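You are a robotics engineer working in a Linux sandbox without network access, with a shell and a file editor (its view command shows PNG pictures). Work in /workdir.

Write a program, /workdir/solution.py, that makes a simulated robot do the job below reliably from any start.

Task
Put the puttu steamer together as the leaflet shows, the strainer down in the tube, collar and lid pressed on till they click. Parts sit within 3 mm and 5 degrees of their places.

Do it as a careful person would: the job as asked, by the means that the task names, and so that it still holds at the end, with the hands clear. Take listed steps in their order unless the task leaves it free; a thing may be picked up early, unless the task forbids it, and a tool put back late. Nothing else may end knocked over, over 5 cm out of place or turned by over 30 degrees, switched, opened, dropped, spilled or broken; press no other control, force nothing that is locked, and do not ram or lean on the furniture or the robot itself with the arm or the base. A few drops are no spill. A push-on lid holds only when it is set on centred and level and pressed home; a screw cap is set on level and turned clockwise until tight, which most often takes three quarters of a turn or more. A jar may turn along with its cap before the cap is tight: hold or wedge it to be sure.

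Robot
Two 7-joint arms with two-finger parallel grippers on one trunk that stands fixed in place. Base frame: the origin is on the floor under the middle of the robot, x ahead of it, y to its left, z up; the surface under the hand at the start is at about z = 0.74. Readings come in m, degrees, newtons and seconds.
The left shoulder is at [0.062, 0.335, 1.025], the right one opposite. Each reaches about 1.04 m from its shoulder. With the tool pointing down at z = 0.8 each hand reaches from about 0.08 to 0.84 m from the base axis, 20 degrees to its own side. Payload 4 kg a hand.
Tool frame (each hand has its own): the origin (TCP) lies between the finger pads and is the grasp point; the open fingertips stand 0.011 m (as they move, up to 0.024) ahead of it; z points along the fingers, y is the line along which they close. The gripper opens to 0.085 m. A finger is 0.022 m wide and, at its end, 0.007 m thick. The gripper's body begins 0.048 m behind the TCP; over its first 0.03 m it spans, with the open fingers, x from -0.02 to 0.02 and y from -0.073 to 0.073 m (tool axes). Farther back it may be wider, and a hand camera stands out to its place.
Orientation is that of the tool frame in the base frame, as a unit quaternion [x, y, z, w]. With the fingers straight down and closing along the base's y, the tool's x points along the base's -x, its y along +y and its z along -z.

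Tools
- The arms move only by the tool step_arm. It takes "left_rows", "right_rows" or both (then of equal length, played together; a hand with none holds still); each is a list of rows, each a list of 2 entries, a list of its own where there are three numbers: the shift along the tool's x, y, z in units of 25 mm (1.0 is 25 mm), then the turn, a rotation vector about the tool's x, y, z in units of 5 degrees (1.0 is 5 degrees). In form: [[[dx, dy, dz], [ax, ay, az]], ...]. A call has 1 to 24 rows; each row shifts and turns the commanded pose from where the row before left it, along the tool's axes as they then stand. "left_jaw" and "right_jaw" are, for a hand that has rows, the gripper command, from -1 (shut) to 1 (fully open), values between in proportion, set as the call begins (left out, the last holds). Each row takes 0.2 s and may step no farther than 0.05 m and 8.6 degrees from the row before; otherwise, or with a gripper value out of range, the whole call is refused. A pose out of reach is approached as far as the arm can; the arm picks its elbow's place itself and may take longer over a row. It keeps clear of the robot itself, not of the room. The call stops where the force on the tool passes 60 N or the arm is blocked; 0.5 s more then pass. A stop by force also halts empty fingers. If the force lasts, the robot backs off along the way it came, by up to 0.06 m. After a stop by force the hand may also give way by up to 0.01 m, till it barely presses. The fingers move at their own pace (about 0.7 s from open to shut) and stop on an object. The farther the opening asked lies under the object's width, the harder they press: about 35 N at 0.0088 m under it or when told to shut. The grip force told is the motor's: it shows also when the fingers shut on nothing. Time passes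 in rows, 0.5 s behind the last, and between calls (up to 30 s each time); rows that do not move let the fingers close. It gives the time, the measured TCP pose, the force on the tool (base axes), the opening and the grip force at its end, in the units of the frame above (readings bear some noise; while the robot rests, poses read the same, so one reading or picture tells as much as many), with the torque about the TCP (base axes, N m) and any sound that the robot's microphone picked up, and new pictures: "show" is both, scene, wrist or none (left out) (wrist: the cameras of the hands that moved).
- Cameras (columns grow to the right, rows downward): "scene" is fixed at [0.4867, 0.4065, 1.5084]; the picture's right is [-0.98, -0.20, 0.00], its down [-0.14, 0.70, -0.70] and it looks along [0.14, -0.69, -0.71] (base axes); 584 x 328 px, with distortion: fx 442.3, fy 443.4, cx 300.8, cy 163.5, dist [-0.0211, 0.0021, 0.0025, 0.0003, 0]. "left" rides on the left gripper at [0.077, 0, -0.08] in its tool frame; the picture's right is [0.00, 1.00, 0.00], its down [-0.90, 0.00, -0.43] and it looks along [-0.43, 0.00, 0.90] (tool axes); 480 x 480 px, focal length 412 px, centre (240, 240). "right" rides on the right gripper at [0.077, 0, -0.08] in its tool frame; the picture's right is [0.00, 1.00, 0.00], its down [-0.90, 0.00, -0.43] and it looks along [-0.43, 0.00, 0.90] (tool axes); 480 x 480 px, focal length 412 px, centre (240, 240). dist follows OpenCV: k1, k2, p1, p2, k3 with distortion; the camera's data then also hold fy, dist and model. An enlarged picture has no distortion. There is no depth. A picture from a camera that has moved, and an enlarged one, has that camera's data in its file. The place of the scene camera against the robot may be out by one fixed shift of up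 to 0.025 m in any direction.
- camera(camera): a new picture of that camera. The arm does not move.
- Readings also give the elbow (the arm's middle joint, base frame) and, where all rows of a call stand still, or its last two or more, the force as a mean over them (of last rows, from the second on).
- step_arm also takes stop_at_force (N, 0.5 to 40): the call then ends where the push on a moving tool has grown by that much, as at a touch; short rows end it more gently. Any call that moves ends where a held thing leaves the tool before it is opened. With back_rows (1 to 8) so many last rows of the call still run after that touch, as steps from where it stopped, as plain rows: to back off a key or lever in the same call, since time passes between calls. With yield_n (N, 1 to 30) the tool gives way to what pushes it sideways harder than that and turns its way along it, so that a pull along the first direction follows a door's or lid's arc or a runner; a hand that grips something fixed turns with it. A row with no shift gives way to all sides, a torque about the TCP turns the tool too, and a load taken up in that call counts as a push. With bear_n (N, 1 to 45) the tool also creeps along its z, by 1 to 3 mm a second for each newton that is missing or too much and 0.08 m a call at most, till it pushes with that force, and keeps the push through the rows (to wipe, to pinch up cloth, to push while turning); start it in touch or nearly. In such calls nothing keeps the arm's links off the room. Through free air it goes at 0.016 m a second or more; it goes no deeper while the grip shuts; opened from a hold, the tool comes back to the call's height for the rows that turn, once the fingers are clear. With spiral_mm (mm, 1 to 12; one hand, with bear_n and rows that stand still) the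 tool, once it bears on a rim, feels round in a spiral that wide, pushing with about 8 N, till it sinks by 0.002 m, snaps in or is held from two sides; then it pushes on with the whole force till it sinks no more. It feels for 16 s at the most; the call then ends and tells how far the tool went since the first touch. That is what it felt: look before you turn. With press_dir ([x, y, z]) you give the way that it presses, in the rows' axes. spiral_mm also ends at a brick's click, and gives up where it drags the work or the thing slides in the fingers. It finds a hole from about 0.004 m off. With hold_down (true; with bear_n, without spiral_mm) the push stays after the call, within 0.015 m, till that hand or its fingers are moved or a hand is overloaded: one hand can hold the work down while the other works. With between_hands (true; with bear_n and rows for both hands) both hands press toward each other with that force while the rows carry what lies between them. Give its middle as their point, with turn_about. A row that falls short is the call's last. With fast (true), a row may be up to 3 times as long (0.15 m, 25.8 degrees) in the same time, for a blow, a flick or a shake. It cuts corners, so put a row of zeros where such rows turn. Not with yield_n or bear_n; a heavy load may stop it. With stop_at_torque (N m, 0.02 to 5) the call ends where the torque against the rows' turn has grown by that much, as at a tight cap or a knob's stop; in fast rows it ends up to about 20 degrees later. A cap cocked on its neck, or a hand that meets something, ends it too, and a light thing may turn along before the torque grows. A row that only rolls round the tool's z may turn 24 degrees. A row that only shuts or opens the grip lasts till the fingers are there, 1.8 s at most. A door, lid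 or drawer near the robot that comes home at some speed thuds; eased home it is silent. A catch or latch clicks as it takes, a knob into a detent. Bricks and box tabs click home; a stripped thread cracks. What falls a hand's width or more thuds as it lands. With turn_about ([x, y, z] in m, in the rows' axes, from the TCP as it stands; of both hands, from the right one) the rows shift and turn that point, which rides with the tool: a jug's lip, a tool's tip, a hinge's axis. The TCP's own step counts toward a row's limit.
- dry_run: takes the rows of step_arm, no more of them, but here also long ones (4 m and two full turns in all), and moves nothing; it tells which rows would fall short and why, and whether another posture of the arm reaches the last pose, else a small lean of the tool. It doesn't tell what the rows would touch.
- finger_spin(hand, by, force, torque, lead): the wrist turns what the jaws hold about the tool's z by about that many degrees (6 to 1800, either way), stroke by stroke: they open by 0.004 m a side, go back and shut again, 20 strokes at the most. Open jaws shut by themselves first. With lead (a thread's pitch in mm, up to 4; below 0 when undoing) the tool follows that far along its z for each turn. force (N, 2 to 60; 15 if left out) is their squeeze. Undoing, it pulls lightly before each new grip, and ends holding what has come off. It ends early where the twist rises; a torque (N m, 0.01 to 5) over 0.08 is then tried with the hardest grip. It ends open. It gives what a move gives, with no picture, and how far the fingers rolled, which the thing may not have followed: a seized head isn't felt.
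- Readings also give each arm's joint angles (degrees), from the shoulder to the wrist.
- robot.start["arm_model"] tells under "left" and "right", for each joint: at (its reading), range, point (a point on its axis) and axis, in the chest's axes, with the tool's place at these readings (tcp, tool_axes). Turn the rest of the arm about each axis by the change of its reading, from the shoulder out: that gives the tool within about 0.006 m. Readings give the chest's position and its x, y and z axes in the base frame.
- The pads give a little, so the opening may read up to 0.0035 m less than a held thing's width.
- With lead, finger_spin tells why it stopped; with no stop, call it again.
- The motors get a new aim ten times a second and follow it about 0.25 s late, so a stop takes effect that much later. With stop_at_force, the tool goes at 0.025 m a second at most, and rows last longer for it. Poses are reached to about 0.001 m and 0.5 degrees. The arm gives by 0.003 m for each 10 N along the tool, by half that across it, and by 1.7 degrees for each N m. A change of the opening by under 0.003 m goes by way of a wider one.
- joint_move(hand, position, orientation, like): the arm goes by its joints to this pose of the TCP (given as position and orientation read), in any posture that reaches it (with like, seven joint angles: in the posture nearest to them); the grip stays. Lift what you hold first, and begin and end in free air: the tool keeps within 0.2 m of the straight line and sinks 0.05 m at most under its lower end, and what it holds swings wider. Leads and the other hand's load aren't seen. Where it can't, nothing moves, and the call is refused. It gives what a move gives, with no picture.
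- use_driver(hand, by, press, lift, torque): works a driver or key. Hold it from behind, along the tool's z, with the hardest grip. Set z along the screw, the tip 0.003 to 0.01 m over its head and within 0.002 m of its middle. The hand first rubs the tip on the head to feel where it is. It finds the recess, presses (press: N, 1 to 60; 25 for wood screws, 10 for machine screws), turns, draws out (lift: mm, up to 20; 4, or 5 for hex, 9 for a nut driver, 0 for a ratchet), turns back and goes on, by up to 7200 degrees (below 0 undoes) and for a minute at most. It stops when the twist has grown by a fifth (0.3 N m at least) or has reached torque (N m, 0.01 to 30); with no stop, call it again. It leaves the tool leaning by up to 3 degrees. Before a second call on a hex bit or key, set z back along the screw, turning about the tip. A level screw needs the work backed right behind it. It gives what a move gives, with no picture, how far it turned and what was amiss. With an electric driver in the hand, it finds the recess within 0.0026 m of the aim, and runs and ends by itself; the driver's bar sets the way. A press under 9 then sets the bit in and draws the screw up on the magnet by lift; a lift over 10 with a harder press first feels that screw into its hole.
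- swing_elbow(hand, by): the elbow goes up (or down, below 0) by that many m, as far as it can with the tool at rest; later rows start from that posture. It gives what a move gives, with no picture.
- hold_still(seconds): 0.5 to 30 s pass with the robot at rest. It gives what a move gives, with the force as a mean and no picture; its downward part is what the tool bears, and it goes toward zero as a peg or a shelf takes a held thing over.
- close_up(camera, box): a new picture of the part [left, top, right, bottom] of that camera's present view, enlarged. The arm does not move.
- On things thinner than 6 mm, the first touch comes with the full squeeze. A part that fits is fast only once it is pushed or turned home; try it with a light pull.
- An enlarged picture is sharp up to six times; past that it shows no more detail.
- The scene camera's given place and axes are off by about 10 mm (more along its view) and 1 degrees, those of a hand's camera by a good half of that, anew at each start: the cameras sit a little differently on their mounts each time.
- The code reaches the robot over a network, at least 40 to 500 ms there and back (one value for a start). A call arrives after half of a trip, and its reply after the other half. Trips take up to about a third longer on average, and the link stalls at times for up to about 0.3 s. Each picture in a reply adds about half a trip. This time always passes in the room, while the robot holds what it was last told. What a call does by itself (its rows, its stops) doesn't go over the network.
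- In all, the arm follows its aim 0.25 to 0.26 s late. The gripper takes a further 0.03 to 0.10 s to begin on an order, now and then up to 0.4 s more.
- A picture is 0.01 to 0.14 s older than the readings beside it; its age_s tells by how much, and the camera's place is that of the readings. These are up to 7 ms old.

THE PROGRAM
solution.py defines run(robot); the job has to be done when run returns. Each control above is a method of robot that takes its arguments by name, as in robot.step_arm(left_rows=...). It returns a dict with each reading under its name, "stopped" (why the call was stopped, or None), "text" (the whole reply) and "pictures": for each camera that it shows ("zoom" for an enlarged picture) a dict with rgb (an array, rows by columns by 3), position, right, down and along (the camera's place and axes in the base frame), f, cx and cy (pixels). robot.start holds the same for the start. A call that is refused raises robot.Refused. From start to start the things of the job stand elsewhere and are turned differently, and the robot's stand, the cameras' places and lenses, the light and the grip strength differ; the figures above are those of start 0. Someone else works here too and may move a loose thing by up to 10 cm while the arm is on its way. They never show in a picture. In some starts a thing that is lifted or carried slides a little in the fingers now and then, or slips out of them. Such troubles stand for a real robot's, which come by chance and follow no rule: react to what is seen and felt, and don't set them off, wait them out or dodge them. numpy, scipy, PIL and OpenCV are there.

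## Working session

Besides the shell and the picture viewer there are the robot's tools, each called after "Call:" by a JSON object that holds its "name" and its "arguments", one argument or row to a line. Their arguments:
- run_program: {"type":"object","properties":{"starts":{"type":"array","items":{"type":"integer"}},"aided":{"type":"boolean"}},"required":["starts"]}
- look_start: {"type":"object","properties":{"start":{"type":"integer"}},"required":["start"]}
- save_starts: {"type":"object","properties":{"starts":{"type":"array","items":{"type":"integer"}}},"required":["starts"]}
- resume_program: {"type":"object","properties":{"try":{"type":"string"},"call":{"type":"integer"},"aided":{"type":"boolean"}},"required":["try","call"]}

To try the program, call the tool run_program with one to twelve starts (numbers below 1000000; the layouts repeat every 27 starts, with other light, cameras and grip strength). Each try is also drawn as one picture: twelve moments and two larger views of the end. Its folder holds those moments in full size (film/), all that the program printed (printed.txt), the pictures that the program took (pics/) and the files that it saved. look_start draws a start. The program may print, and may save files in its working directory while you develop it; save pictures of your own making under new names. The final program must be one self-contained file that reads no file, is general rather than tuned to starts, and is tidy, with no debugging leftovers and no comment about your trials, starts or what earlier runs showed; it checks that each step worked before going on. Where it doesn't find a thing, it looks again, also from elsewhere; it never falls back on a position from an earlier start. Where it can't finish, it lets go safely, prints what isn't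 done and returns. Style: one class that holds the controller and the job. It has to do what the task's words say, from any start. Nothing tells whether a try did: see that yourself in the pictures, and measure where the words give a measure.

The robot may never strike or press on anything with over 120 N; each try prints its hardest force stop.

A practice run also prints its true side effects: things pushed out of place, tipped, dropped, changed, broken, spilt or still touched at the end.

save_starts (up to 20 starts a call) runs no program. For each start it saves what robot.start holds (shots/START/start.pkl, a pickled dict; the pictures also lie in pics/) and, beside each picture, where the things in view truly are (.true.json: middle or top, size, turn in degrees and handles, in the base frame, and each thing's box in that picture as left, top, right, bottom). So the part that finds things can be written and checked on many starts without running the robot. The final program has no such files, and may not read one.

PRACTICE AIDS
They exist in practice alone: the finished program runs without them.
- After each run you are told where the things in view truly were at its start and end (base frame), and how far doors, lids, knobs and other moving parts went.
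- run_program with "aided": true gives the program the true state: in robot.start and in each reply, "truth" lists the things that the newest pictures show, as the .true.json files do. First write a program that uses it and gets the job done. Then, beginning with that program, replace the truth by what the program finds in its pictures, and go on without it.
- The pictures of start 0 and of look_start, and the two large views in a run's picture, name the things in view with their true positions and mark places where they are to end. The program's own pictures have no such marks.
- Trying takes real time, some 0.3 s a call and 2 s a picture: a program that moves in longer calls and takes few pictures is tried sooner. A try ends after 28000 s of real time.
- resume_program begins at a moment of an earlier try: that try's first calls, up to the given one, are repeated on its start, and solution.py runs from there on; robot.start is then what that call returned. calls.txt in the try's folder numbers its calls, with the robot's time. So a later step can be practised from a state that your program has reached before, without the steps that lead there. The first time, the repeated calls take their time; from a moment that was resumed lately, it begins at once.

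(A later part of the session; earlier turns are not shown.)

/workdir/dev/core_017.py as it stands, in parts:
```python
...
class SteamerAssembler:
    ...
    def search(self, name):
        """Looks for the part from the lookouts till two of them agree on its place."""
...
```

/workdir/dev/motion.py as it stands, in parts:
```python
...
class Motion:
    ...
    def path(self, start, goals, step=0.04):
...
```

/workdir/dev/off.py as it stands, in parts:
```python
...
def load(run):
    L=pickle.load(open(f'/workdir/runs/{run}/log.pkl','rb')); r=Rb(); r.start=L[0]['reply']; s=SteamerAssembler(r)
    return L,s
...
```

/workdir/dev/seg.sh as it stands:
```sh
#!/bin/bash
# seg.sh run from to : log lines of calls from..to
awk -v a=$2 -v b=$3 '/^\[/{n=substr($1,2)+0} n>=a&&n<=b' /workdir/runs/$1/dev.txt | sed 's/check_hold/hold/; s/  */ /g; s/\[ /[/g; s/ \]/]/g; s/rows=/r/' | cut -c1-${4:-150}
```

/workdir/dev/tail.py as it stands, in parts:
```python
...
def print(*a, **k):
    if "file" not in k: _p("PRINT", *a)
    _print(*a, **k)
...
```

Call:
{"name": "run_program", "arguments": {
  "starts": [30,31,32,33,34,35,36,37,38,39,40,43],
  "aided": true
}}

```text
start 30: the program ran to its end; ended at 212 s after 62 calls; force stops 0; side effects: none; picture: runs/022_start30/film.png
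truly, at the start (base frame, m): round-bellied steamer pot middle [0.683, -0.287, 0.795], turned -87.0 degrees; steamer tube middle [0.763, -0.128, 0.817], turned -113.0 degrees; long-stemmed strainer middle [0.5, -0.18, 0.801], turned 60.0 degrees; red rubber collar middle [0.458, -0.392, 0.752], turned -7.0 degrees; black-knobbed steamer lid middle [0.612, -0.443, 0.759], turned 174.0 degrees; brass ball stem middle [0.624, -0.032, 0.779], turned 90.0 degrees; flat brass ring middle [0.604, 0.058, 0.747], turned -90.0 degrees; tall vase stem middle [0.644, 0.148, 0.785], turned 90.0 degrees; pointed brass finial middle [0.579, 0.243, 0.772], turned 90.0 degrees; cotton wick middle [0.749, -0.024, 0.761], turned -129.0 degrees
truly, at the end (base frame, m): round-bellied steamer pot middle [0.683, -0.287, 0.795], turned -87.0 degrees; steamer tube middle [0.643, -0.27, 0.922], turned -107.0 degrees; long-stemmed strainer middle [0.643, -0.269, 0.927], turned 66.0 degrees; red rubber collar middle [0.643, -0.27, 0.85], turned -1.0 degrees; pointed brass finial middle [0.579, 0.243, 0.772], turned 90.0 degrees; tall vase stem middle [0.644, 0.148, 0.785], turned 90.0 degrees

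start 31: the program ran to its end; ended at 249 s after 78 calls; force stops 0; side effects: none; picture: runs/022_start31/film.png
truly, at the start (base frame, m): round-bellied steamer pot middle [0.681, -0.19, 0.795], turned -94.0 degrees; steamer tube middle [0.758, -0.037, 0.817], turned -3.0 degrees; long-stemmed strainer middle [0.671, -0.02, 0.801], turned -148.0 degrees; red rubber collar middle [0.477, -0.288, 0.752], turned 53.0 degrees; black-knobbed steamer lid middle [0.724, -0.37, 0.759], turned -15.0 degrees; brass ball stem middle [0.674, 0.068, 0.779], turned 90.0 degrees; flat brass ring middle [0.654, 0.158, 0.747], turned -90.0 degrees
truly, at the end (base frame, m): round-bellied steamer pot middle [0.681, -0.19, 0.795], turned -94.0 degrees; steamer tube middle [0.643, -0.169, 0.922], turned 13.0 degrees; long-stemmed strainer middle [0.644, -0.17, 0.927], turned -132.0 degrees; red rubber collar middle [0.643, -0.168, 0.85], turned 70.0 degrees; black-knobbed steamer lid middle [0.643, -0.169, 1.005], turned 1.0 degrees; tall vase stem middle [0.694, 0.248, 0.785], turned 90.0 degrees; brass lamp foot middle [0.754, 0.373, 0.778], turned 90.0 degrees; flat brass ring middle [0.654, 0.158, 0.747], turned -90.0 degrees

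start 32: the program ran to its end; ended at 297 s after 82 calls; force stops 0; side effects: none; picture: runs/022_start32/film.png
truly, at the start (base frame, m): round-bellied steamer pot middle [0.639, -0.168, 0.795], turned -92.0 degrees; steamer tube middle [0.748, -0.022, 0.817], turned 179.0 degrees; long-stemmed strainer middle [0.421, -0.067, 0.801], turned 99.0 degrees; red rubber collar middle [0.395, -0.331, 0.752], turned 29.0 degrees; black-knobbed steamer lid middle [0.661, -0.373, 0.759], turned 160.0 degrees; brass ball stem middle [0.574, 0.068, 0.779], turned 90.0 degrees; flat brass ring middle [0.554, 0.158, 0.747], turned -90.0 degrees; cotton wick middle [0.699, 0.076, 0.761], turned -129.0 degrees; cotton wick middle [0.699, 0.124, 0.761], turned -176.0 degrees; tall vase stem middle [0.594, 0.248, 0.785], turned 90.0 degrees; cotton wick middle [0.749, 0.076, 0.761], turned 59.0 degrees; cotton wick middle [0.699, 0.172, 0.761], turned 137.0 degrees; cotton wick middle [0.749, 0.124, 0.761], turned 12.0 degrees; steel wick tray middle [0.724, 0.148, 0.744], turned -90.0 degrees; cotton wick middle [0.699, 0.22, 0.761], turned 90.0 degrees; cotton wick middle [0.749, 0.172, 0.761], turned -35.0 degrees
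truly, at the end (base frame, m): round-bellied steamer pot middle [0.639, -0.168, 0.795], turned -92.0 degrees; steamer tube middle [0.6, -0.147, 0.922], turned -172.0 degrees; long-stemmed strainer middle [0.6, -0.146, 0.927], turned 118.0 degrees; red rubber collar middle [0.6, -0.147, 0.85], turned -32.0 degrees; black-knobbed steamer lid middle [0.6, -0.147, 1.005], turned 156.0 degrees; pointed brass finial middle [0.529, 0.343, 0.772], turned 90.0 degrees; tall vase stem middle [0.594, 0.248, 0.785], turned 90.0 degrees; brass bell collar middle [0.544, 0.503, 0.75], turned -90.0 degrees; brass lamp foot middle [0.654, 0.373, 0.778], turned 90.0 degrees; flat brass ring middle [0.554, 0.158, 0.747], turned -90.0 degrees; cotton wick middle [0.699, 0.22, 0.761], turned 90.0 degrees; cotton wick middle [0.699, 0.172, 0.761], turned 137.0 degrees; brass ball stem middle [0.574, 0.068, 0.779], turned 90.0 degrees; cotton wick middle [0.749, 0.22, 0.761], turned -82.0 degrees
the lid slipped out of the fingers

start 33: the program ran to its end; ended at 201 s after 61 calls; force stops 0; side effects: none; picture: runs/022_start33/film.png
truly, at the start (base frame, m): round-bellied steamer pot middle [0.635, -0.254, 0.795], turned -90.0 degrees; steamer tube middle [0.407, -0.35, 0.817], turned -149.0 degrees; long-stemmed strainer middle [0.711, -0.115, 0.801], turned -164.0 degrees; red rubber collar middle [0.533, -0.443, 0.752], turned 135.0 degrees; black-knobbed steamer lid middle [0.688, -0.44, 0.759], turned 132.0 degrees; brass ball stem middle [0.574, 0.018, 0.779], turned 90.0 degrees; flat brass ring middle [0.554, 0.108, 0.747], turned -90.0 degrees; cotton wick middle [0.699, 0.026, 0.761], turned -129.0 degrees; tall vase stem middle [0.594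, 0.198, 0.785], turned 90.0 degrees; cotton wick middle [0.699, 0.074, 0.761], turned -176.0 degrees; cotton wick middle [0.749, 0.026, 0.761], turned 59.0 degrees; cotton wick middle [0.699, 0.122, 0.761], turned 137.0 degrees
truly, at the end (base frame, m): round-bellied steamer pot middle [0.635, -0.254, 0.795], turned -90.0 degrees; steamer tube middle [0.595, -0.235, 0.922], turned -139.0 degrees; long-stemmed strainer middle [0.595, -0.234, 0.927], turned -154.0 degrees; red rubber collar middle [0.595, -0.235, 0.85], turned 145.0 degrees; black-knobbed steamer lid middle [0.595, -0.235, 1.005], turned 142.0 degrees; tall vase stem middle [0.594, 0.198, 0.785], turned 90.0 degrees; flat brass ring middle [0.554, 0.108, 0.747], turned -90.0 degrees

start 34: the program ran to its end; ended at 397 s after 117 calls; force stops 0; side effects: none; picture: runs/022_start34/film.png
truly, at the start (base frame, m): round-bellied steamer pot middle [0.68, -0.244, 0.795], turned -100.0 degrees; steamer tube middle [0.717, -0.072, 0.817], turned 164.0 degrees; long-stemmed strainer middle [0.474, -0.123, 0.801], turned -18.0 degrees; red rubber collar middle [0.444, -0.319, 0.752], turned -170.0 degrees; black-knobbed steamer lid middle [0.663, -0.461, 0.759], turned 18.0 degrees; brass ball stem middle [0.624, 0.018, 0.779], turned 90.0 degrees; flat brass ring middle [0.604, 0.108, 0.747], turned -90.0 degrees; tall vase stem middle [0.644, 0.198, 0.785], turned 90.0 degrees; cotton wick middle [0.749, 0.026, 0.761], turned -129.0 degrees; cotton wick middle [0.749, 0.074, 0.761], turned -176.0 degrees; cotton wick middle [0.749, 0.122, 0.761], turned 137.0 degrees; cotton wick middle [0.799, 0.026, 0.761], turned 59.0 degrees; cotton wick middle [0.749,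 0.17, 0.761], turned 90.0 degrees; steel wick tray middle [0.774, 0.098, 0.744], turned -90.0 degrees; cotton wick middle [0.799, 0.074, 0.761], turned 12.0 degrees; cotton wick middle [0.799, 0.122, 0.761], turned -35.0 degrees
truly, at the end (base frame, m): round-bellied steamer pot middle [0.68, -0.244, 0.795], turned -100.0 degrees; steamer tube middle [0.643, -0.219, 0.922], turned 175.0 degrees; long-stemmed strainer middle [0.643, -0.218, 0.927], turned 26.0 degrees; red rubber collar middle [0.644, -0.219, 0.85], turned -157.0 degrees; black-knobbed steamer lid middle [0.643, -0.219, 1.005], turned 59.0 degrees; tall vase stem middle [0.644, 0.198, 0.785], turned 90.0 degrees; brass lamp foot middle [0.704, 0.323, 0.778], turned 90.0 degrees; flat brass ring middle [0.604, 0.108, 0.747], turned -90.0 degrees
the strainer slipped out of the fingers
the strainer slipped out of the fingers
the arm fell short

start 35: the program ran to its end; ended at 192 s after 66 calls; force stops 0; side effects: none; picture: runs/022_start35/film.png
truly, at the start (base frame, m): round-bellied steamer pot middle [0.656, -0.316, 0.795], turned -88.0 degrees; steamer tube middle [0.681, -0.135, 0.817], turned -143.0 degrees; long-stemmed strainer middle [0.588, -0.118, 0.801], turned 76.0 degrees; red rubber collar middle [0.491, -0.11, 0.752], turned 76.0 degrees; black-knobbed steamer lid middle [0.806, -0.479, 0.759], turned -74.0 degrees; brass ball stem middle [0.624, -0.032, 0.779], turned 90.0 degrees; flat brass ring middle [0.604, 0.058, 0.747], turned -90.0 degrees; tall vase stem middle [0.644, 0.148, 0.785], turned 90.0 degrees; pointed brass finial middle [0.579, 0.243, 0.772], turned 90.0 degrees
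truly, at the end (base frame, m): round-bellied steamer pot middle [0.655, -0.316, 0.795], turned -88.0 degrees; steamer tube middle [0.615, -0.298, 0.922], turned -139.0 degrees; long-stemmed strainer middle [0.615, -0.299, 0.927], turned 80.0 degrees; red rubber collar middle [0.615, -0.298, 0.85], turned 50.0 degrees; black-knobbed steamer lid middle [0.615, -0.298, 1.005], turned -71.0 degrees; pointed brass finial middle [0.579, 0.243, 0.772], turned 90.0 degrees; brass lamp foot middle [0.704, 0.273, 0.778], turned 90.0 degrees; tall vase stem middle [0.644, 0.148, 0.785], turned 90.0 degrees

start 36: the program ran to its end; ended at 210 s after 65 calls; force stops 0; side effects: none; picture: runs/022_start36/film.png
truly, at the start (base frame, m): round-bellied steamer pot middle [0.639, -0.202, 0.795], turned -89.0 degrees; steamer tube middle [0.611, -0.043, 0.817], turned -154.0 degrees; long-stemmed strainer middle [0.466, -0.096, 0.801], turned 38.0 degrees; red rubber collar middle [0.343, -0.263, 0.752], turned 78.0 degrees; black-knobbed steamer lid middle [0.573, -0.375, 0.759], turned -152.0 degrees; brass ball stem middle [0.574, 0.068, 0.779], turned 90.0 degrees; cotton wick middle [0.699, 0.076, 0.761], turned -129.0 degrees; flat brass ring middle [0.554, 0.158, 0.747], turned -90.0 degrees; cotton wick middle [0.699, 0.124, 0.761], turned -176.0 degrees; cotton wick middle [0.749, 0.076, 0.761], turned 59.0 degrees; cotton wick middle [0.699, 0.172, 0.761], turned 137.0 degrees; tall vase stem middle [0.594, 0.248, 0.785], turned 90.0 degrees; cotton wick middle [0.749, 0.124, 0.761], turned 12.0 degrees; steel wick tray middle [0.724, 0.148, 0.744], turned -90.0 degrees; cotton wick middle [0.749, 0.172, 0.761], turned -35.0 degrees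; cotton wick middle [0.699, 0.22, 0.761], turned 90.0 degrees
truly, at the end (base frame, m): round-bellied steamer pot middle [0.639, -0.202, 0.795], turned -89.0 degrees; steamer tube middle [0.599, -0.183, 0.922], turned -139.0 degrees; long-stemmed strainer middle [0.598, -0.182, 0.927], turned 53.0 degrees; red rubber collar middle [0.599, -0.183, 0.85], turned -146.0 degrees; black-knobbed steamer lid middle [0.599, -0.183, 1.005], turned -137.0 degrees; tall vase stem middle [0.594, 0.248, 0.785], turned 90.0 degrees; flat brass ring middle [0.554, 0.158, 0.747], turned -90.0 degrees; cotton wick middle [0.699, 0.22, 0.761], turned 90.0 degrees; cotton wick middle [0.699, 0.172, 0.761], turned 137.0 degrees; brass ball stem middle [0.574, 0.068, 0.779], turned 90.0 degrees; cotton wick middle [0.749, 0.22, 0.761], turned -82.0 degrees

start 37: the program ran to its end; ended at 244 s after 77 calls; force stops 0; side effects: none; picture: runs/022_start37/film.png
truly, at the start (base frame, m): round-bellied steamer pot middle [0.625, -0.197, 0.795], turned -92.0 degrees; steamer tube middle [0.66, -0.037, 0.817], turned 129.0 degrees; long-stemmed strainer middle [0.335, -0.125, 0.801], turned -20.0 degrees; red rubber collar middle [0.516, -0.393, 0.752], turned 132.0 degrees; black-knobbed steamer lid middle [0.432, -0.259, 0.759], turned 20.0 degrees; brass ball stem middle [0.574, 0.068, 0.779], turned 90.0 degrees; flat brass ring middle [0.554, 0.158, 0.747], turned -90.0 degrees; cotton wick middle [0.699, 0.076, 0.761], turned -129.0 degrees; cotton wick middle [0.699, 0.124, 0.761], turned -176.0 degrees; tall vase stem middle [0.594, 0.248, 0.785], turned 90.0 degrees; cotton wick middle [0.749, 0.076, 0.761], turned 59.0 degrees; cotton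 wick middle [0.699, 0.172, 0.761], turned 137.0 degrees; cotton wick middle [0.749, 0.124, 0.761], turned 12.0 degrees; steel wick tray middle [0.724, 0.148, 0.744], turned -90.0 degrees; cotton wick middle [0.699, 0.22, 0.761], turned 90.0 degrees; cotton wick middle [0.749, 0.172, 0.761], turned -35.0 degrees
truly, at the end (base frame, m): round-bellied steamer pot middle [0.625, -0.197, 0.795], turned -92.0 degrees; steamer tube middle [0.586, -0.176, 0.922], turned 145.0 degrees; red rubber collar middle [0.586, -0.176, 0.85], turned 148.0 degrees; black-knobbed steamer lid middle [0.586, -0.176, 1.005], turned 37.0 degrees; tall vase stem middle [0.594, 0.248, 0.785], turned 90.0 degrees; brass lamp foot middle [0.654, 0.373, 0.778], turned 90.0 degrees; flat brass ring middle [0.554, 0.158, 0.747], turned -90.0 degrees; cotton wick middle [0.699, 0.22, 0.761], turned 90.0 degrees; cotton wick middle [0.699, 0.172, 0.761], turned 137.0 degrees; brass ball stem middle [0.574, 0.068, 0.779], turned 90.0 degrees; cotton wick middle [0.749, 0.22, 0.761], turned -82.0 degrees

start 38: the program ran to its end; ended at 610 s after 170 calls; force stops 0; side effects: puttu lid on the floor; picture: runs/022_start38/film.png
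truly, at the start (base frame, m): round-bellied steamer pot middle [0.598, -0.194, 0.795], turned -86.0 degrees; steamer tube middle [0.407, -0.004, 0.817], turned 144.0 degrees; long-stemmed strainer middle [0.584, -0.025, 0.801], turned -85.0 degrees; red rubber collar middle [0.4, -0.37, 0.752], turned 12.0 degrees; black-knobbed steamer lid middle [0.623, -0.377, 0.759], turned 100.0 degrees; brass ball stem middle [0.574, 0.068, 0.779], turned 90.0 degrees; flat brass ring middle [0.554, 0.158, 0.747], turned -90.0 degrees; tall vase stem middle [0.594, 0.248, 0.785], turned 90.0 degrees; cotton wick middle [0.699, 0.076, 0.761], turned -129.0 degrees; cotton wick middle [0.699, 0.124, 0.761], turned -176.0 degrees
truly, at the end (base frame, m): round-bellied steamer pot middle [0.598, -0.194, 0.795], turned -86.0 degrees; steamer tube middle [0.557, -0.178, 0.922], turned 164.0 degrees; long-stemmed strainer middle [0.557, -0.178, 0.927], turned -64.0 degrees; red rubber collar middle [0.557, -0.178, 0.85], turned 164.0 degrees; pointed brass finial middle [0.529, 0.343, 0.772], turned 90.0 degrees; tall vase stem middle [0.594, 0.248, 0.785], turned 90.0 degrees; brass bell collar middle [0.544, 0.503, 0.75], turned -90.0 degrees; brass lamp foot middle [0.654, 0.373, 0.778], turned 90.0 degrees; flat brass ring middle [0.554, 0.158, 0.747], turned -90.0 degrees; cotton wick middle [0.699, 0.22, 0.761], turned 90.0 degrees; cotton wick middle [0.699, 0.172, 0.761], turned 137.0 degrees; brass ball stem middle [0.574, 0.068, 0.779], turned 90.0 degrees; cotton wick middle [0.749, 0.22, 0.761], turned -82.0 degrees; five-cup oil dish middle [0.703, 0.568, 0.754], turned -90.0 degrees
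the lid slipped out of the fingers
the lid was not found
the lid was not found
the lid was not found
the lid was not found
the lid was not found
the lid was not found
the lid was not found
the lid was not found
the lid was not found
giving up on the lid
not done: lid

start 39: the program ran to its end; ended at 204 s after 69 calls; force stops 0; side effects: none; picture: runs/022_start39/film.png
truly, at the start (base frame, m): round-bellied steamer pot middle [0.624, -0.2, 0.795], turned -86.0 degrees; steamer tube middle [0.691, -0.055, 0.817], turned 89.0 degrees; long-stemmed strainer middle [0.561, -0.026, 0.801], turned -54.0 degrees; red rubber collar middle [0.369, -0.268, 0.752], turned -126.0 degrees; black-knobbed steamer lid middle [0.4, -0.125, 0.759], turned 139.0 degrees; brass ball stem middle [0.574, 0.068, 0.779], turned 90.0 degrees; flat brass ring middle [0.554, 0.158, 0.747], turned -90.0 degrees
truly, at the end (base frame, m): round-bellied steamer pot middle [0.623, -0.2, 0.795], turned -86.0 degrees; steamer tube middle [0.582, -0.184, 0.922], turned 105.0 degrees; long-stemmed strainer middle [0.583, -0.185, 0.927], turned -37.0 degrees; red rubber collar middle [0.583, -0.184, 0.85], turned -109.0 degrees; black-knobbed steamer lid middle [0.582, -0.184, 1.005], turned 155.0 degrees; pointed brass finial middle [0.529, 0.343, 0.772], turned 90.0 degrees; tall vase stem middle [0.594, 0.248, 0.785], turned 90.0 degrees; brass lamp foot middle [0.654, 0.373, 0.778], turned 90.0 degrees; flat brass ring middle [0.554, 0.158, 0.747], turned -90.0 degrees; cotton wick middle [0.699, 0.22, 0.761], turned 90.0 degrees; cotton wick middle [0.699, 0.172, 0.761], turned 137.0 degrees; brass ball stem middle [0.574, 0.068, 0.779], turned 90.0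 degrees; cotton wick middle [0.749, 0.22, 0.761], turned -82.0 degrees

start 40: the program ran to its end; ended at 162 s after 60 calls; force stops 0; side effects: none; picture: runs/022_start40/film.png
truly, at the start (base frame, m): round-bellied steamer pot middle [0.592, -0.164, 0.795], turned -180.0 degrees; steamer tube middle [0.407, -0.08, 0.817], turned -86.0 degrees; long-stemmed strainer middle [0.529, 0.004, 0.801], turned 1.0 degrees; red rubber collar middle [0.406, -0.307, 0.752], turned 47.0 degrees; black-knobbed steamer lid middle [0.621, -0.348, 0.759], turned 84.0 degrees; brass ball stem middle [0.574, 0.068, 0.779], turned 90.0 degrees; flat brass ring middle [0.554, 0.158, 0.747], turned -90.0 degrees; cotton wick middle [0.699, 0.076, 0.761], turned -129.0 degrees; tall vase stem middle [0.594, 0.248, 0.785], turned 90.0 degrees; cotton wick middle [0.699, 0.124, 0.761], turned -176.0 degrees; cotton wick middle [0.699, 0.172, 0.761], turned 137.0 degrees; cotton wick middle [0.749, 0.076, 0.761], turned 59.0 degrees; cotton wick middle [0.749, 0.124, 0.761], turned 12.0 degrees; steel wick tray middle [0.724, 0.148, 0.744], turned -90.0 degrees; cotton wick middle [0.699, 0.22, 0.761], turned 90.0 degrees; cotton wick middle [0.749, 0.172, 0.761], turned -35.0 degrees
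truly, at the end (base frame, m): round-bellied steamer pot middle [0.592, -0.164, 0.795], turned -180.0 degrees; steamer tube middle [0.61, -0.124, 0.922], turned -66.0 degrees; long-stemmed strainer middle [0.61, -0.125, 0.927], turned 21.0 degrees; red rubber collar middle [0.61, -0.124, 0.85], turned 127.0 degrees; black-knobbed steamer lid middle [0.61, -0.124, 1.005], turned 104.0 degrees; tall vase stem middle [0.594, 0.248, 0.785], turned 90.0 degrees; brass lamp foot middle [0.654, 0.373, 0.778], turned 90.0 degrees; flat brass ring middle [0.554, 0.158, 0.747], turned -90.0 degrees; cotton wick middle [0.699, 0.22, 0.761], turned 90.0 degrees; cotton wick middle [0.699, 0.172, 0.761], turned 137.0 degrees; brass ball stem middle [0.574, 0.068, 0.779], turned 90.0 degrees; cotton wick middle [0.749, 0.22, 0.761], turned -82.0 degrees

start 43: the program ran to its end; ended at 175 s after 60 calls; force stops 0; side effects: none; picture: runs/022_start43/film.png
truly, at the start (base frame, m): round-bellied steamer pot middle [0.608, -0.241, 0.795], turned -90.0 degrees; steamer tube middle [0.569, -0.092, 0.817], turned 40.0 degrees; long-stemmed strainer middle [0.483, 0.0, 0.801], turned 120.0 degrees; red rubber collar middle [0.391, -0.245, 0.752], turned 70.0 degrees; black-knobbed steamer lid middle [0.489, -0.446, 0.759], turned -41.0 degrees; brass ball stem middle [0.574, 0.018, 0.779], turned 90.0 degrees; flat brass ring middle [0.554, 0.108, 0.747], turned -90.0 degrees; tall vase stem middle [0.594, 0.198, 0.785], turned 90.0 degrees; cotton wick middle [0.699, 0.074, 0.761], turned -176.0 degrees; cotton wick middle [0.699, 0.026, 0.761], turned -129.0 degrees; cotton wick middle [0.699, 0.122, 0.761], turned 137.0 degrees; cotton wick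 middle [0.699, 0.17, 0.761], turned 90.0 degrees; steel wick tray middle [0.724, 0.098, 0.744], turned -90.0 degrees; cotton wick middle [0.749, 0.074, 0.761], turned 12.0 degrees; cotton wick middle [0.749, 0.026, 0.761], turned 59.0 degrees; cotton wick middle [0.749, 0.122, 0.761], turned -35.0 degrees
truly, at the end (base frame, m): round-bellied steamer pot middle [0.608, -0.241, 0.795], turned -90.0 degrees; steamer tube middle [0.569, -0.221, 0.922], turned 52.0 degrees; long-stemmed strainer middle [0.57, -0.22, 0.927], turned 132.0 degrees; red rubber collar middle [0.569, -0.221, 0.85], turned 142.0 degrees; black-knobbed steamer lid middle [0.569, -0.221, 1.005], turned -28.0 degrees; tall vase stem middle [0.594, 0.198, 0.785], turned 90.0 degrees; brass lamp foot middle [0.654, 0.323, 0.778], turned 90.0 degrees; flat brass ring middle [0.554, 0.108, 0.747], turned -90.0 degrees; cotton wick middle [0.699, 0.17, 0.761], turned 90.0 degrees
```

```bash
cd /workdir; python3 dev/sum.py 022
```

```text
30 OK  |COL0/10 23:snap in-0.6 |TUB0/10 in0.1 |STR0/10 in-1.4 |LID0/10 58:pop 59:snap, snap in-0.7
31 OK  |COL0/10 15:loc-col-None |COL0/10 16:loc-col-None 27:comb(t0.0) |COL0/10 38:snap in-1.2 |TUB0/15 in-0.1 |STR0/10 in0.8 |LID0/10 74:pop 75:snap in-0.7 76:snap
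32 OK  |COL75/10 22:snap in-1.0 |TUB15/15 push in0.2 |STR0/10 in-1.7 |LID0/10 55:!the lid slipped out of the fingers 56:unseen 67:comb(t0.0) |LID0/10 69:loc-lid-80.2 |LID15/10 79:snap in-0.6
33 OK  |COL0/10 22:snap in-0.9 |TUB0/10 in0.1 |STR0/10 in1.0 |LID0/10 57:pop 58:snap, snap in-0.5
34 OK  |COL0/10 24:snap in-0.4 |TUB0/10 in-0.1 |STR0/10 44:!the strainer slipped out of the fingers 45:unseen 56:comb(t99.0) lift53/-36 land-15/60t4 |STR0/10 70:!the strainer slipped out of the fingers 71:unseen 82:comb(t99.0) lift-83/-40 land-15/60t2 87:!the arm fell short land-15/60t2 |STR0/10 92:loc-str-3.6 102:pop in-0.3 103:snap |LID-30/15 114:snap in-0.4
35 OK  |COL30/10 26:snap in-0.8 |TUB0/10 in-0.0 |STR0/10 in-0.1 |LID0/10 62:pop 63:snap, snap in-0.7
36 OK  |COL-120/10 23:snap in-0.0 |TUB0/10 push in0.4 |STR0/10 in-0.9 |LID0/10 61:pop 62:snap, snap in-0.3
37 OK  |COL0/10 23:snap in-0.7 |TUB0/10 in-0.0 |STR0/10 in-0.9 |LID0/10 59:pop 60:snap in-0.3 64:pop 65:pop 66:snap press20 pullTrue
38 BAD |COL-75/10 15:loc-col-None |COL-75/10 16:loc-col-73.5 |COL-135/15 26:snap in-0.7 |TUB0/10 push in0.3 |STR0/10 in2.4 |LID0/10 61:thud 61:!the lid slipped out of the fingers 62:thud 62:unseen 73:!the lid was not found 74:unseen 85:!the lid was not found 86:unseen 97:!the lid was not found 98:unseen 109:!the lid was not found 110:unseen 121:!the lid was not found 122:unseen 133:!the lid was not found 134:unseen 145:!the lid was not found 146:unseen 157:!the lid was not found 158:unseen 169:!the lid was not found 169:!giving up on the lid 170:!not done: lid
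39 OK  |COL-90/10 15:loc-col-None |COL-90/10 16:loc-col-91.1 |COL0/10 25:snap in0.8 |TUB0/10 in-1.5 |STR0/10 in-0.3 |LID0/10 65:pop 66:snap, snap in-1.2
40 OK  |COL-60/10 17:snap in-0.9 |TUB0/10 in0.2 |STR0/10 in-1.6 |LID0/10 56:pop 57:snap in-0.8 58:snap
43 OK  |COL-60/10 18:snap in-0.8 |TUB0/10 in-0.1 |STR0/10 in-1.4 |LID0/10 56:pop 57:snap, snap in-0.1
```

```bash
cd /workdir && cat > dev/falls.py <<'EOF'
import glob,pickle,re,numpy as np,os,sys
# what became of parts that fell, by the height they fell from
rows=[]
for d in sorted(glob.glob('/workdir/runs/0*_start*')):
    if not os.path.exists(d+'/dev.txt') or not os.path.exists(d+'/log.pkl'): continue
    T=open(d+'/dev.txt').read().split('\n'); ev=[]
    for i,l in enumerate(T):
        if l.startswith('[') and 'left the tool' in l and not any('DROP' in x for x in T[max(0,i-4):i]):
            m=re.search(r'the (\w+) slipped',' '.join(T[i+1:i+3]))
            if m: ev.append((int(l[1:l.index(']')]),m.group(1)))
    if not ev: continue
    L=pickle.load(open(d+'/log.pkl','rb'))
    for k,n in ev:
        p=np.array(L[k]['reply']['right_position']); t=L[min(k+9,len(L)-1)]['truth'].get(n)
        if not t: continue
        h=p[2]-dict(collar=.767,tube=.887,strainer=.877,lid=.789)[n]
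        rows.append((n,round(h*100),t['tilt'],round(100*np.linalg.norm(np.array(t['centre'][:2])-p[:2])),t['centre'],d.split('/')[-1],'stale' if t['t']<=L[k-1]['reply']['t'] else ''))
for r in sorted(rows): print(*r)
EOF
python3 dev/falls.py; dev/seg.sh 022_start38 59 62 150;  dev/seg.sh 022_start34 86 88 260 | tail -n +2
```

```text
collar 5 0 0 [0.525, -0.352, 0.752] 021_start25 
lid 16 180 10 [0.73, -0.294, 0.759] 021_start25 
lid 27 0 7 [0.56, -0.439, 0.809] 015_start23 
lid 30 133 8 [0.536, -0.449, 0.76] 015_start9 
lid 32 133 24 [0.529, 0.04, 0.02] 022_start38 
strainer 5 99 9 [0.408, -0.036, 0.756] 022_start34 
strainer 5 99 10 [0.538, -0.047, 0.756] 022_start34 
strainer 5 99 11 [0.644, 0.057, 0.756] 015_start11 
tube -4 90 2 [0.396, -0.172, 0.769] 021_start21 
tube -4 90 18 [0.384, -0.449, 0.769] 021_start21 
tube 4 0 2 [0.438, -0.192, 0.817] 019_start1 
tube 4 90 12 [0.332, -0.206, 0.769] 021_start21 
tube 6 0 0 [0.407, -0.003, 0.817] 015_start11 
[59] t=187.4 r3 jaw=-1.0 p=[620.6 -378.3 791.3] F=[-1.2 -0.2 -1.] w=22.2 
[60] t=189.2 r6 p=[620.5 -377.9 840.4] F=[-0.4 -0.7 0.1] w=22.2 
 hold [-6.4 0.2 49.9] foot [622.5 -378.3 788.5] tilt 1.3 | err [-0.9 -0.4 -1.] tt 0 m [94 56] sh [55 54] 
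 route [620 -378 1109] [559 -287 1109] [498 -196 1109] [498 -196 1109] 
[61] t=193.1 r16 p=[496.6 -194.8 1110.5] F=[-0.4 -0.9 -0.2] w=0.0 STOP stopped in row 16 (right hand): the held thing left the tool; the commanded pos
PRINT the lid slipped out of the fingers
 route [496 -196 1109] [525 -187 1109] [554 -179 1109] [554 -179 1093] 
[62] t=195.4 r6 jaw=0.18 p=[553.8 -178.6 1095.] F=[0.1 0.6 0.5] w=49.9 heard: thud
 travel q=[45. 24. 46. 74. -20. 80. 16.] elbow y -0.2131 
 inspect lid None clicks 0 m [63 -7] sh [100 100] 
 route [554 -179 1100] [527 -214 1100] [500 -250 1100] [500 -250 1100] 
 plan_landing [382.9 55.9 807.2] heading -15 lean 60 tilt 2 
 route [407 -46 847] [395 5 847] [383 56 847] [383 56 847] 
[87] t=315.2 r20 p=[385.6 43.3 849.7] F=[0.4 -0.6 -0.2] w=4.8 right hand out of reach, approached as far as the arm can: row 16 (row 16: the arm would meet the robot's body; short by 0.006 m and 6.0 degrees)
PRINT the arm fell short
 plan_landing [382.9 55.9 807.2] heading -15 lean 60 tilt 2 
 route [386 43 848] [384 50 848] [383 56 848] [383 56 847] 
[88] t=318.2 r6 p=[381.2 55.3 848.] F=[-1.1 -0.2 -0.3] w=4.8 
 travel q=[93. 52. 17. 105. 62. 55. -148.] elbow y 0.0018 
```

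View /workdir/runs/022_start30/film.png

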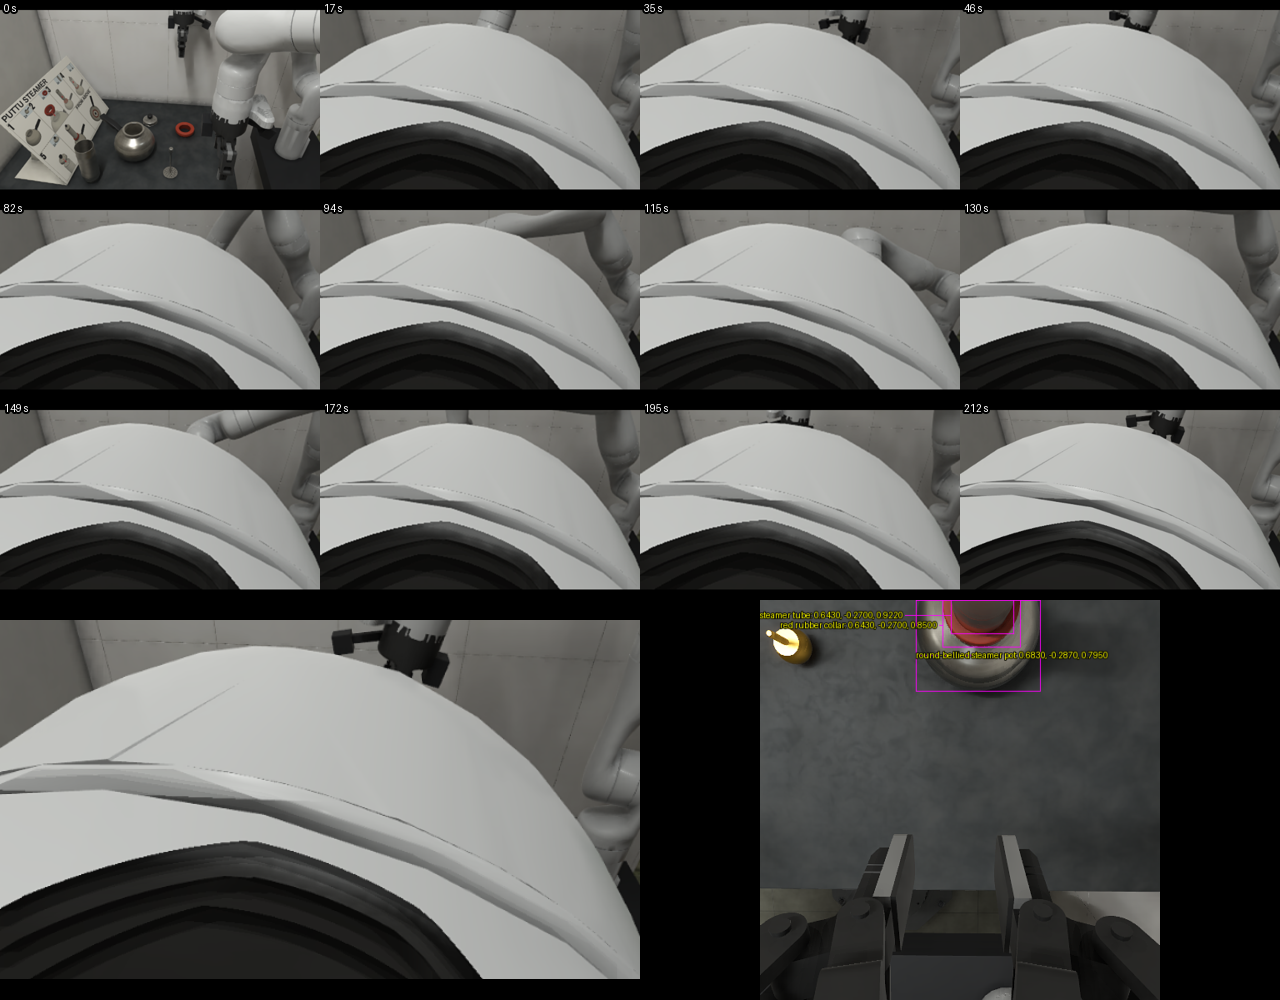

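```bash
cd /workdir && dev/seg.sh 022_start37 58 77 170 | grep -v "route\|travel\|hold \["; grep -h -o "heard.*" runs/022_start37/dev.txt | sort | uniq -c; dev/seg.sh 022_start34 101 104 170 | grep -v "route\|travel"; grep -n "heard" runs/022_start37/calls.txt | head -3; sed -n 58,68p runs/022_start37/calls.txt | cut -c1-200
```

```text
[58] t=195.3 r3 p=[586.1 -176.7 1053.6] F=[-0.2 1. -0.9] w=22.9 
[59] t=197.8 r11 saf=3 p=[586.6 -176.3 1036.5] F=[-0.9 -0.2 0.4] w=22.9 STOP touch 8 heard: pop
[60] t=201.0 r24 saf=14 p=[585.1 -176.3 1034.9] F=[-0.5 0.5 -0.3] w=22.9 STOP touch 11 heard: snap
 lower_in lid short -0.3 
[61] t=202.7 r3 jaw=-0.25 p=[585.3 -176.2 1034.9] F=[0.4 -0.6 0.] w=32.6 
[62] t=204.5 r5 p=[586.8 -175.7 1079.5] F=[-0.3 -0.7 0.2] w=32.6 
 inspect lid d=[-0.8 -0.1 -0.8] tilt 1.2 foot [583.7 -176.9 984.1] tilt 0.0 | err [-1.3 -0.9 -1.4] tt 0 clicks 0 m [89 90] sh [80 100] 
[63] t=207.0 r6 jaw=-1.0 p=[582.5 -177.8 1085.8] F=[1.8 -0.2 -0.6] w=0.0 
[64] t=210.8 r16 saf=3 p=[584.3 -176.5 1048.8] F=[-0.3 -0.7 1.1] w=0.0 STOP touch 15 heard: pop
[65] t=214.3 r24 saf=20 p=[584.1 -176.4 1048.8] F=[-0.4 -0.7 1.3] w=0.0 STOP touch 13 heard: pop
[66] t=216.3 r5 p=[584.4 -176.7 1093.5] F=[-0.1 0.3 -0.7] w=0.0 heard: snap
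[67] t=218.4 r6 jaw=0.18 p=[582. -176.8 1094.7] F=[0.6 -0.6 0.1] w=49.6 
 press_on lid force 20 
 inspect lid d=[-0.6 0.1 -0.5] tilt 0.9 foot [584.2 -176.7 984.3] tilt 0.0 | err [-0.8 -0.7 -1.2] tt 0 clicks -1 m [49 -32] sh [100 100] 
[68] t=222.1 hold_still seconds=2.5 p=[582.1 -176.8 1094.7] F=[-0.4 -0.7 -0.5] w=49.6 
 upward_force -0.21 
[69] t=224.0 r6 jaw=0.18 p=[581.8 -177.1 1094.1] F=[-0.5 0.4 0.3] w=49.6 
[70] t=228.3 r17 saf=4 p=[581.3 -176.7 1034.2] F=[0.5 -0.3 -0.5] w=49.6 
[71] t=230.3 r3 jaw=-1.0 p=[581.4 -176.8 1034.5] F=[0.1 -0.3 0.6] w=22.7 
[72] t=232.0 r5 p=[581.7 -177.6 1038.] F=[0.4 0. -1.2] w=22.7 
[73] t=235.3 hold_still seconds=2.5 p=[581.8 -177.5 1037.9] F=[0. 0.8 -2.4] w=22.7 
 upward_force -2.02 
[74] t=237.5 r11 saf=2 p=[582.2 -177.1 1034.8] F=[-0.2 0. 0.3] w=22.7 STOP touch 8 
[75] t=239.3 r3 jaw=-0.18 p=[581.4 -176.6 1034.6] F=[0. 0.3 0.4] w=35.8 
[76] t=241.0 r5 p=[581.5 -176.8 1080.2] F=[0.5 0.1 0.2] w=35.8 
 holds_fast lid True 
[77] t=243.8 r9 p=[460.5 -249.5 1130.5] F=[-0.3 0. -0.1] w=35.8 
END {'pot': ([0.625, -0.197, 0.795], 0), 'tube': ([0.586, -0.176, 0.922], 0), 'strainer': ([0.586, -0.176, 0.927], 0), 'collar': ([0.586, -0.176, 0.85], 0), 'lid': ([0.58
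      3 heard: pop
      3 heard: snap
[101] t=357.8 r24 saf=3 p=[641.1 -218.9 999.2] F=[-1.1 -0.6 2.9] w=13.9 
[102] t=359.0 r4 saf=3 p=[640.8 -218.8 999.1] F=[-0.3 -0.6 -0.4] w=13.9 STOP touch 2 heard: pop
 hold [-20.3 -0.8 131.] foot [643.7 -217.7 865.3] tilt 0.4 | err [-0.1 -0.1 -0.7] tt 0 m [8 13] sh [100 50] 
 lower_in strainer short -0.3 
[103] t=360.9 r3 jaw=-0.54 p=[640.9 -218.7 999.3] F=[-1.3 0.1 0.4] w=19.3 heard: snap
[104] t=362.6 r5 p=[641.6 -219.4 1043.3] F=[-0.6 0.1 0.5] w=19.3 
 locate tube off 0.3 foot [643.6 -218.7 844.1] tilt 0.0 | err [-0.4 0.3 -0.4] tt 0 
 inspect strainer d=[0.1 0.3 0.] tilt 0.0 foot [643.7 -218.4 865.6] tilt 0.0 | err [-0.3 -0.4 -0.4] tt 0 clicks 0 m [16 88] sh [100 100] 
 plan lid heading -30 lean 15 slant 0 set 11 (1.3s)
58 195.3 s step_arm
59 197.8 s step_arm
60 201.0 s step_arm
61 202.7 s step_arm
62 204.5 s step_arm
63 207.0 s step_arm
64 210.8 s step_arm
65 214.3 s step_arm
66 216.3 s step_arm
67 218.4 s step_arm
68 222.1 s hold_still
```

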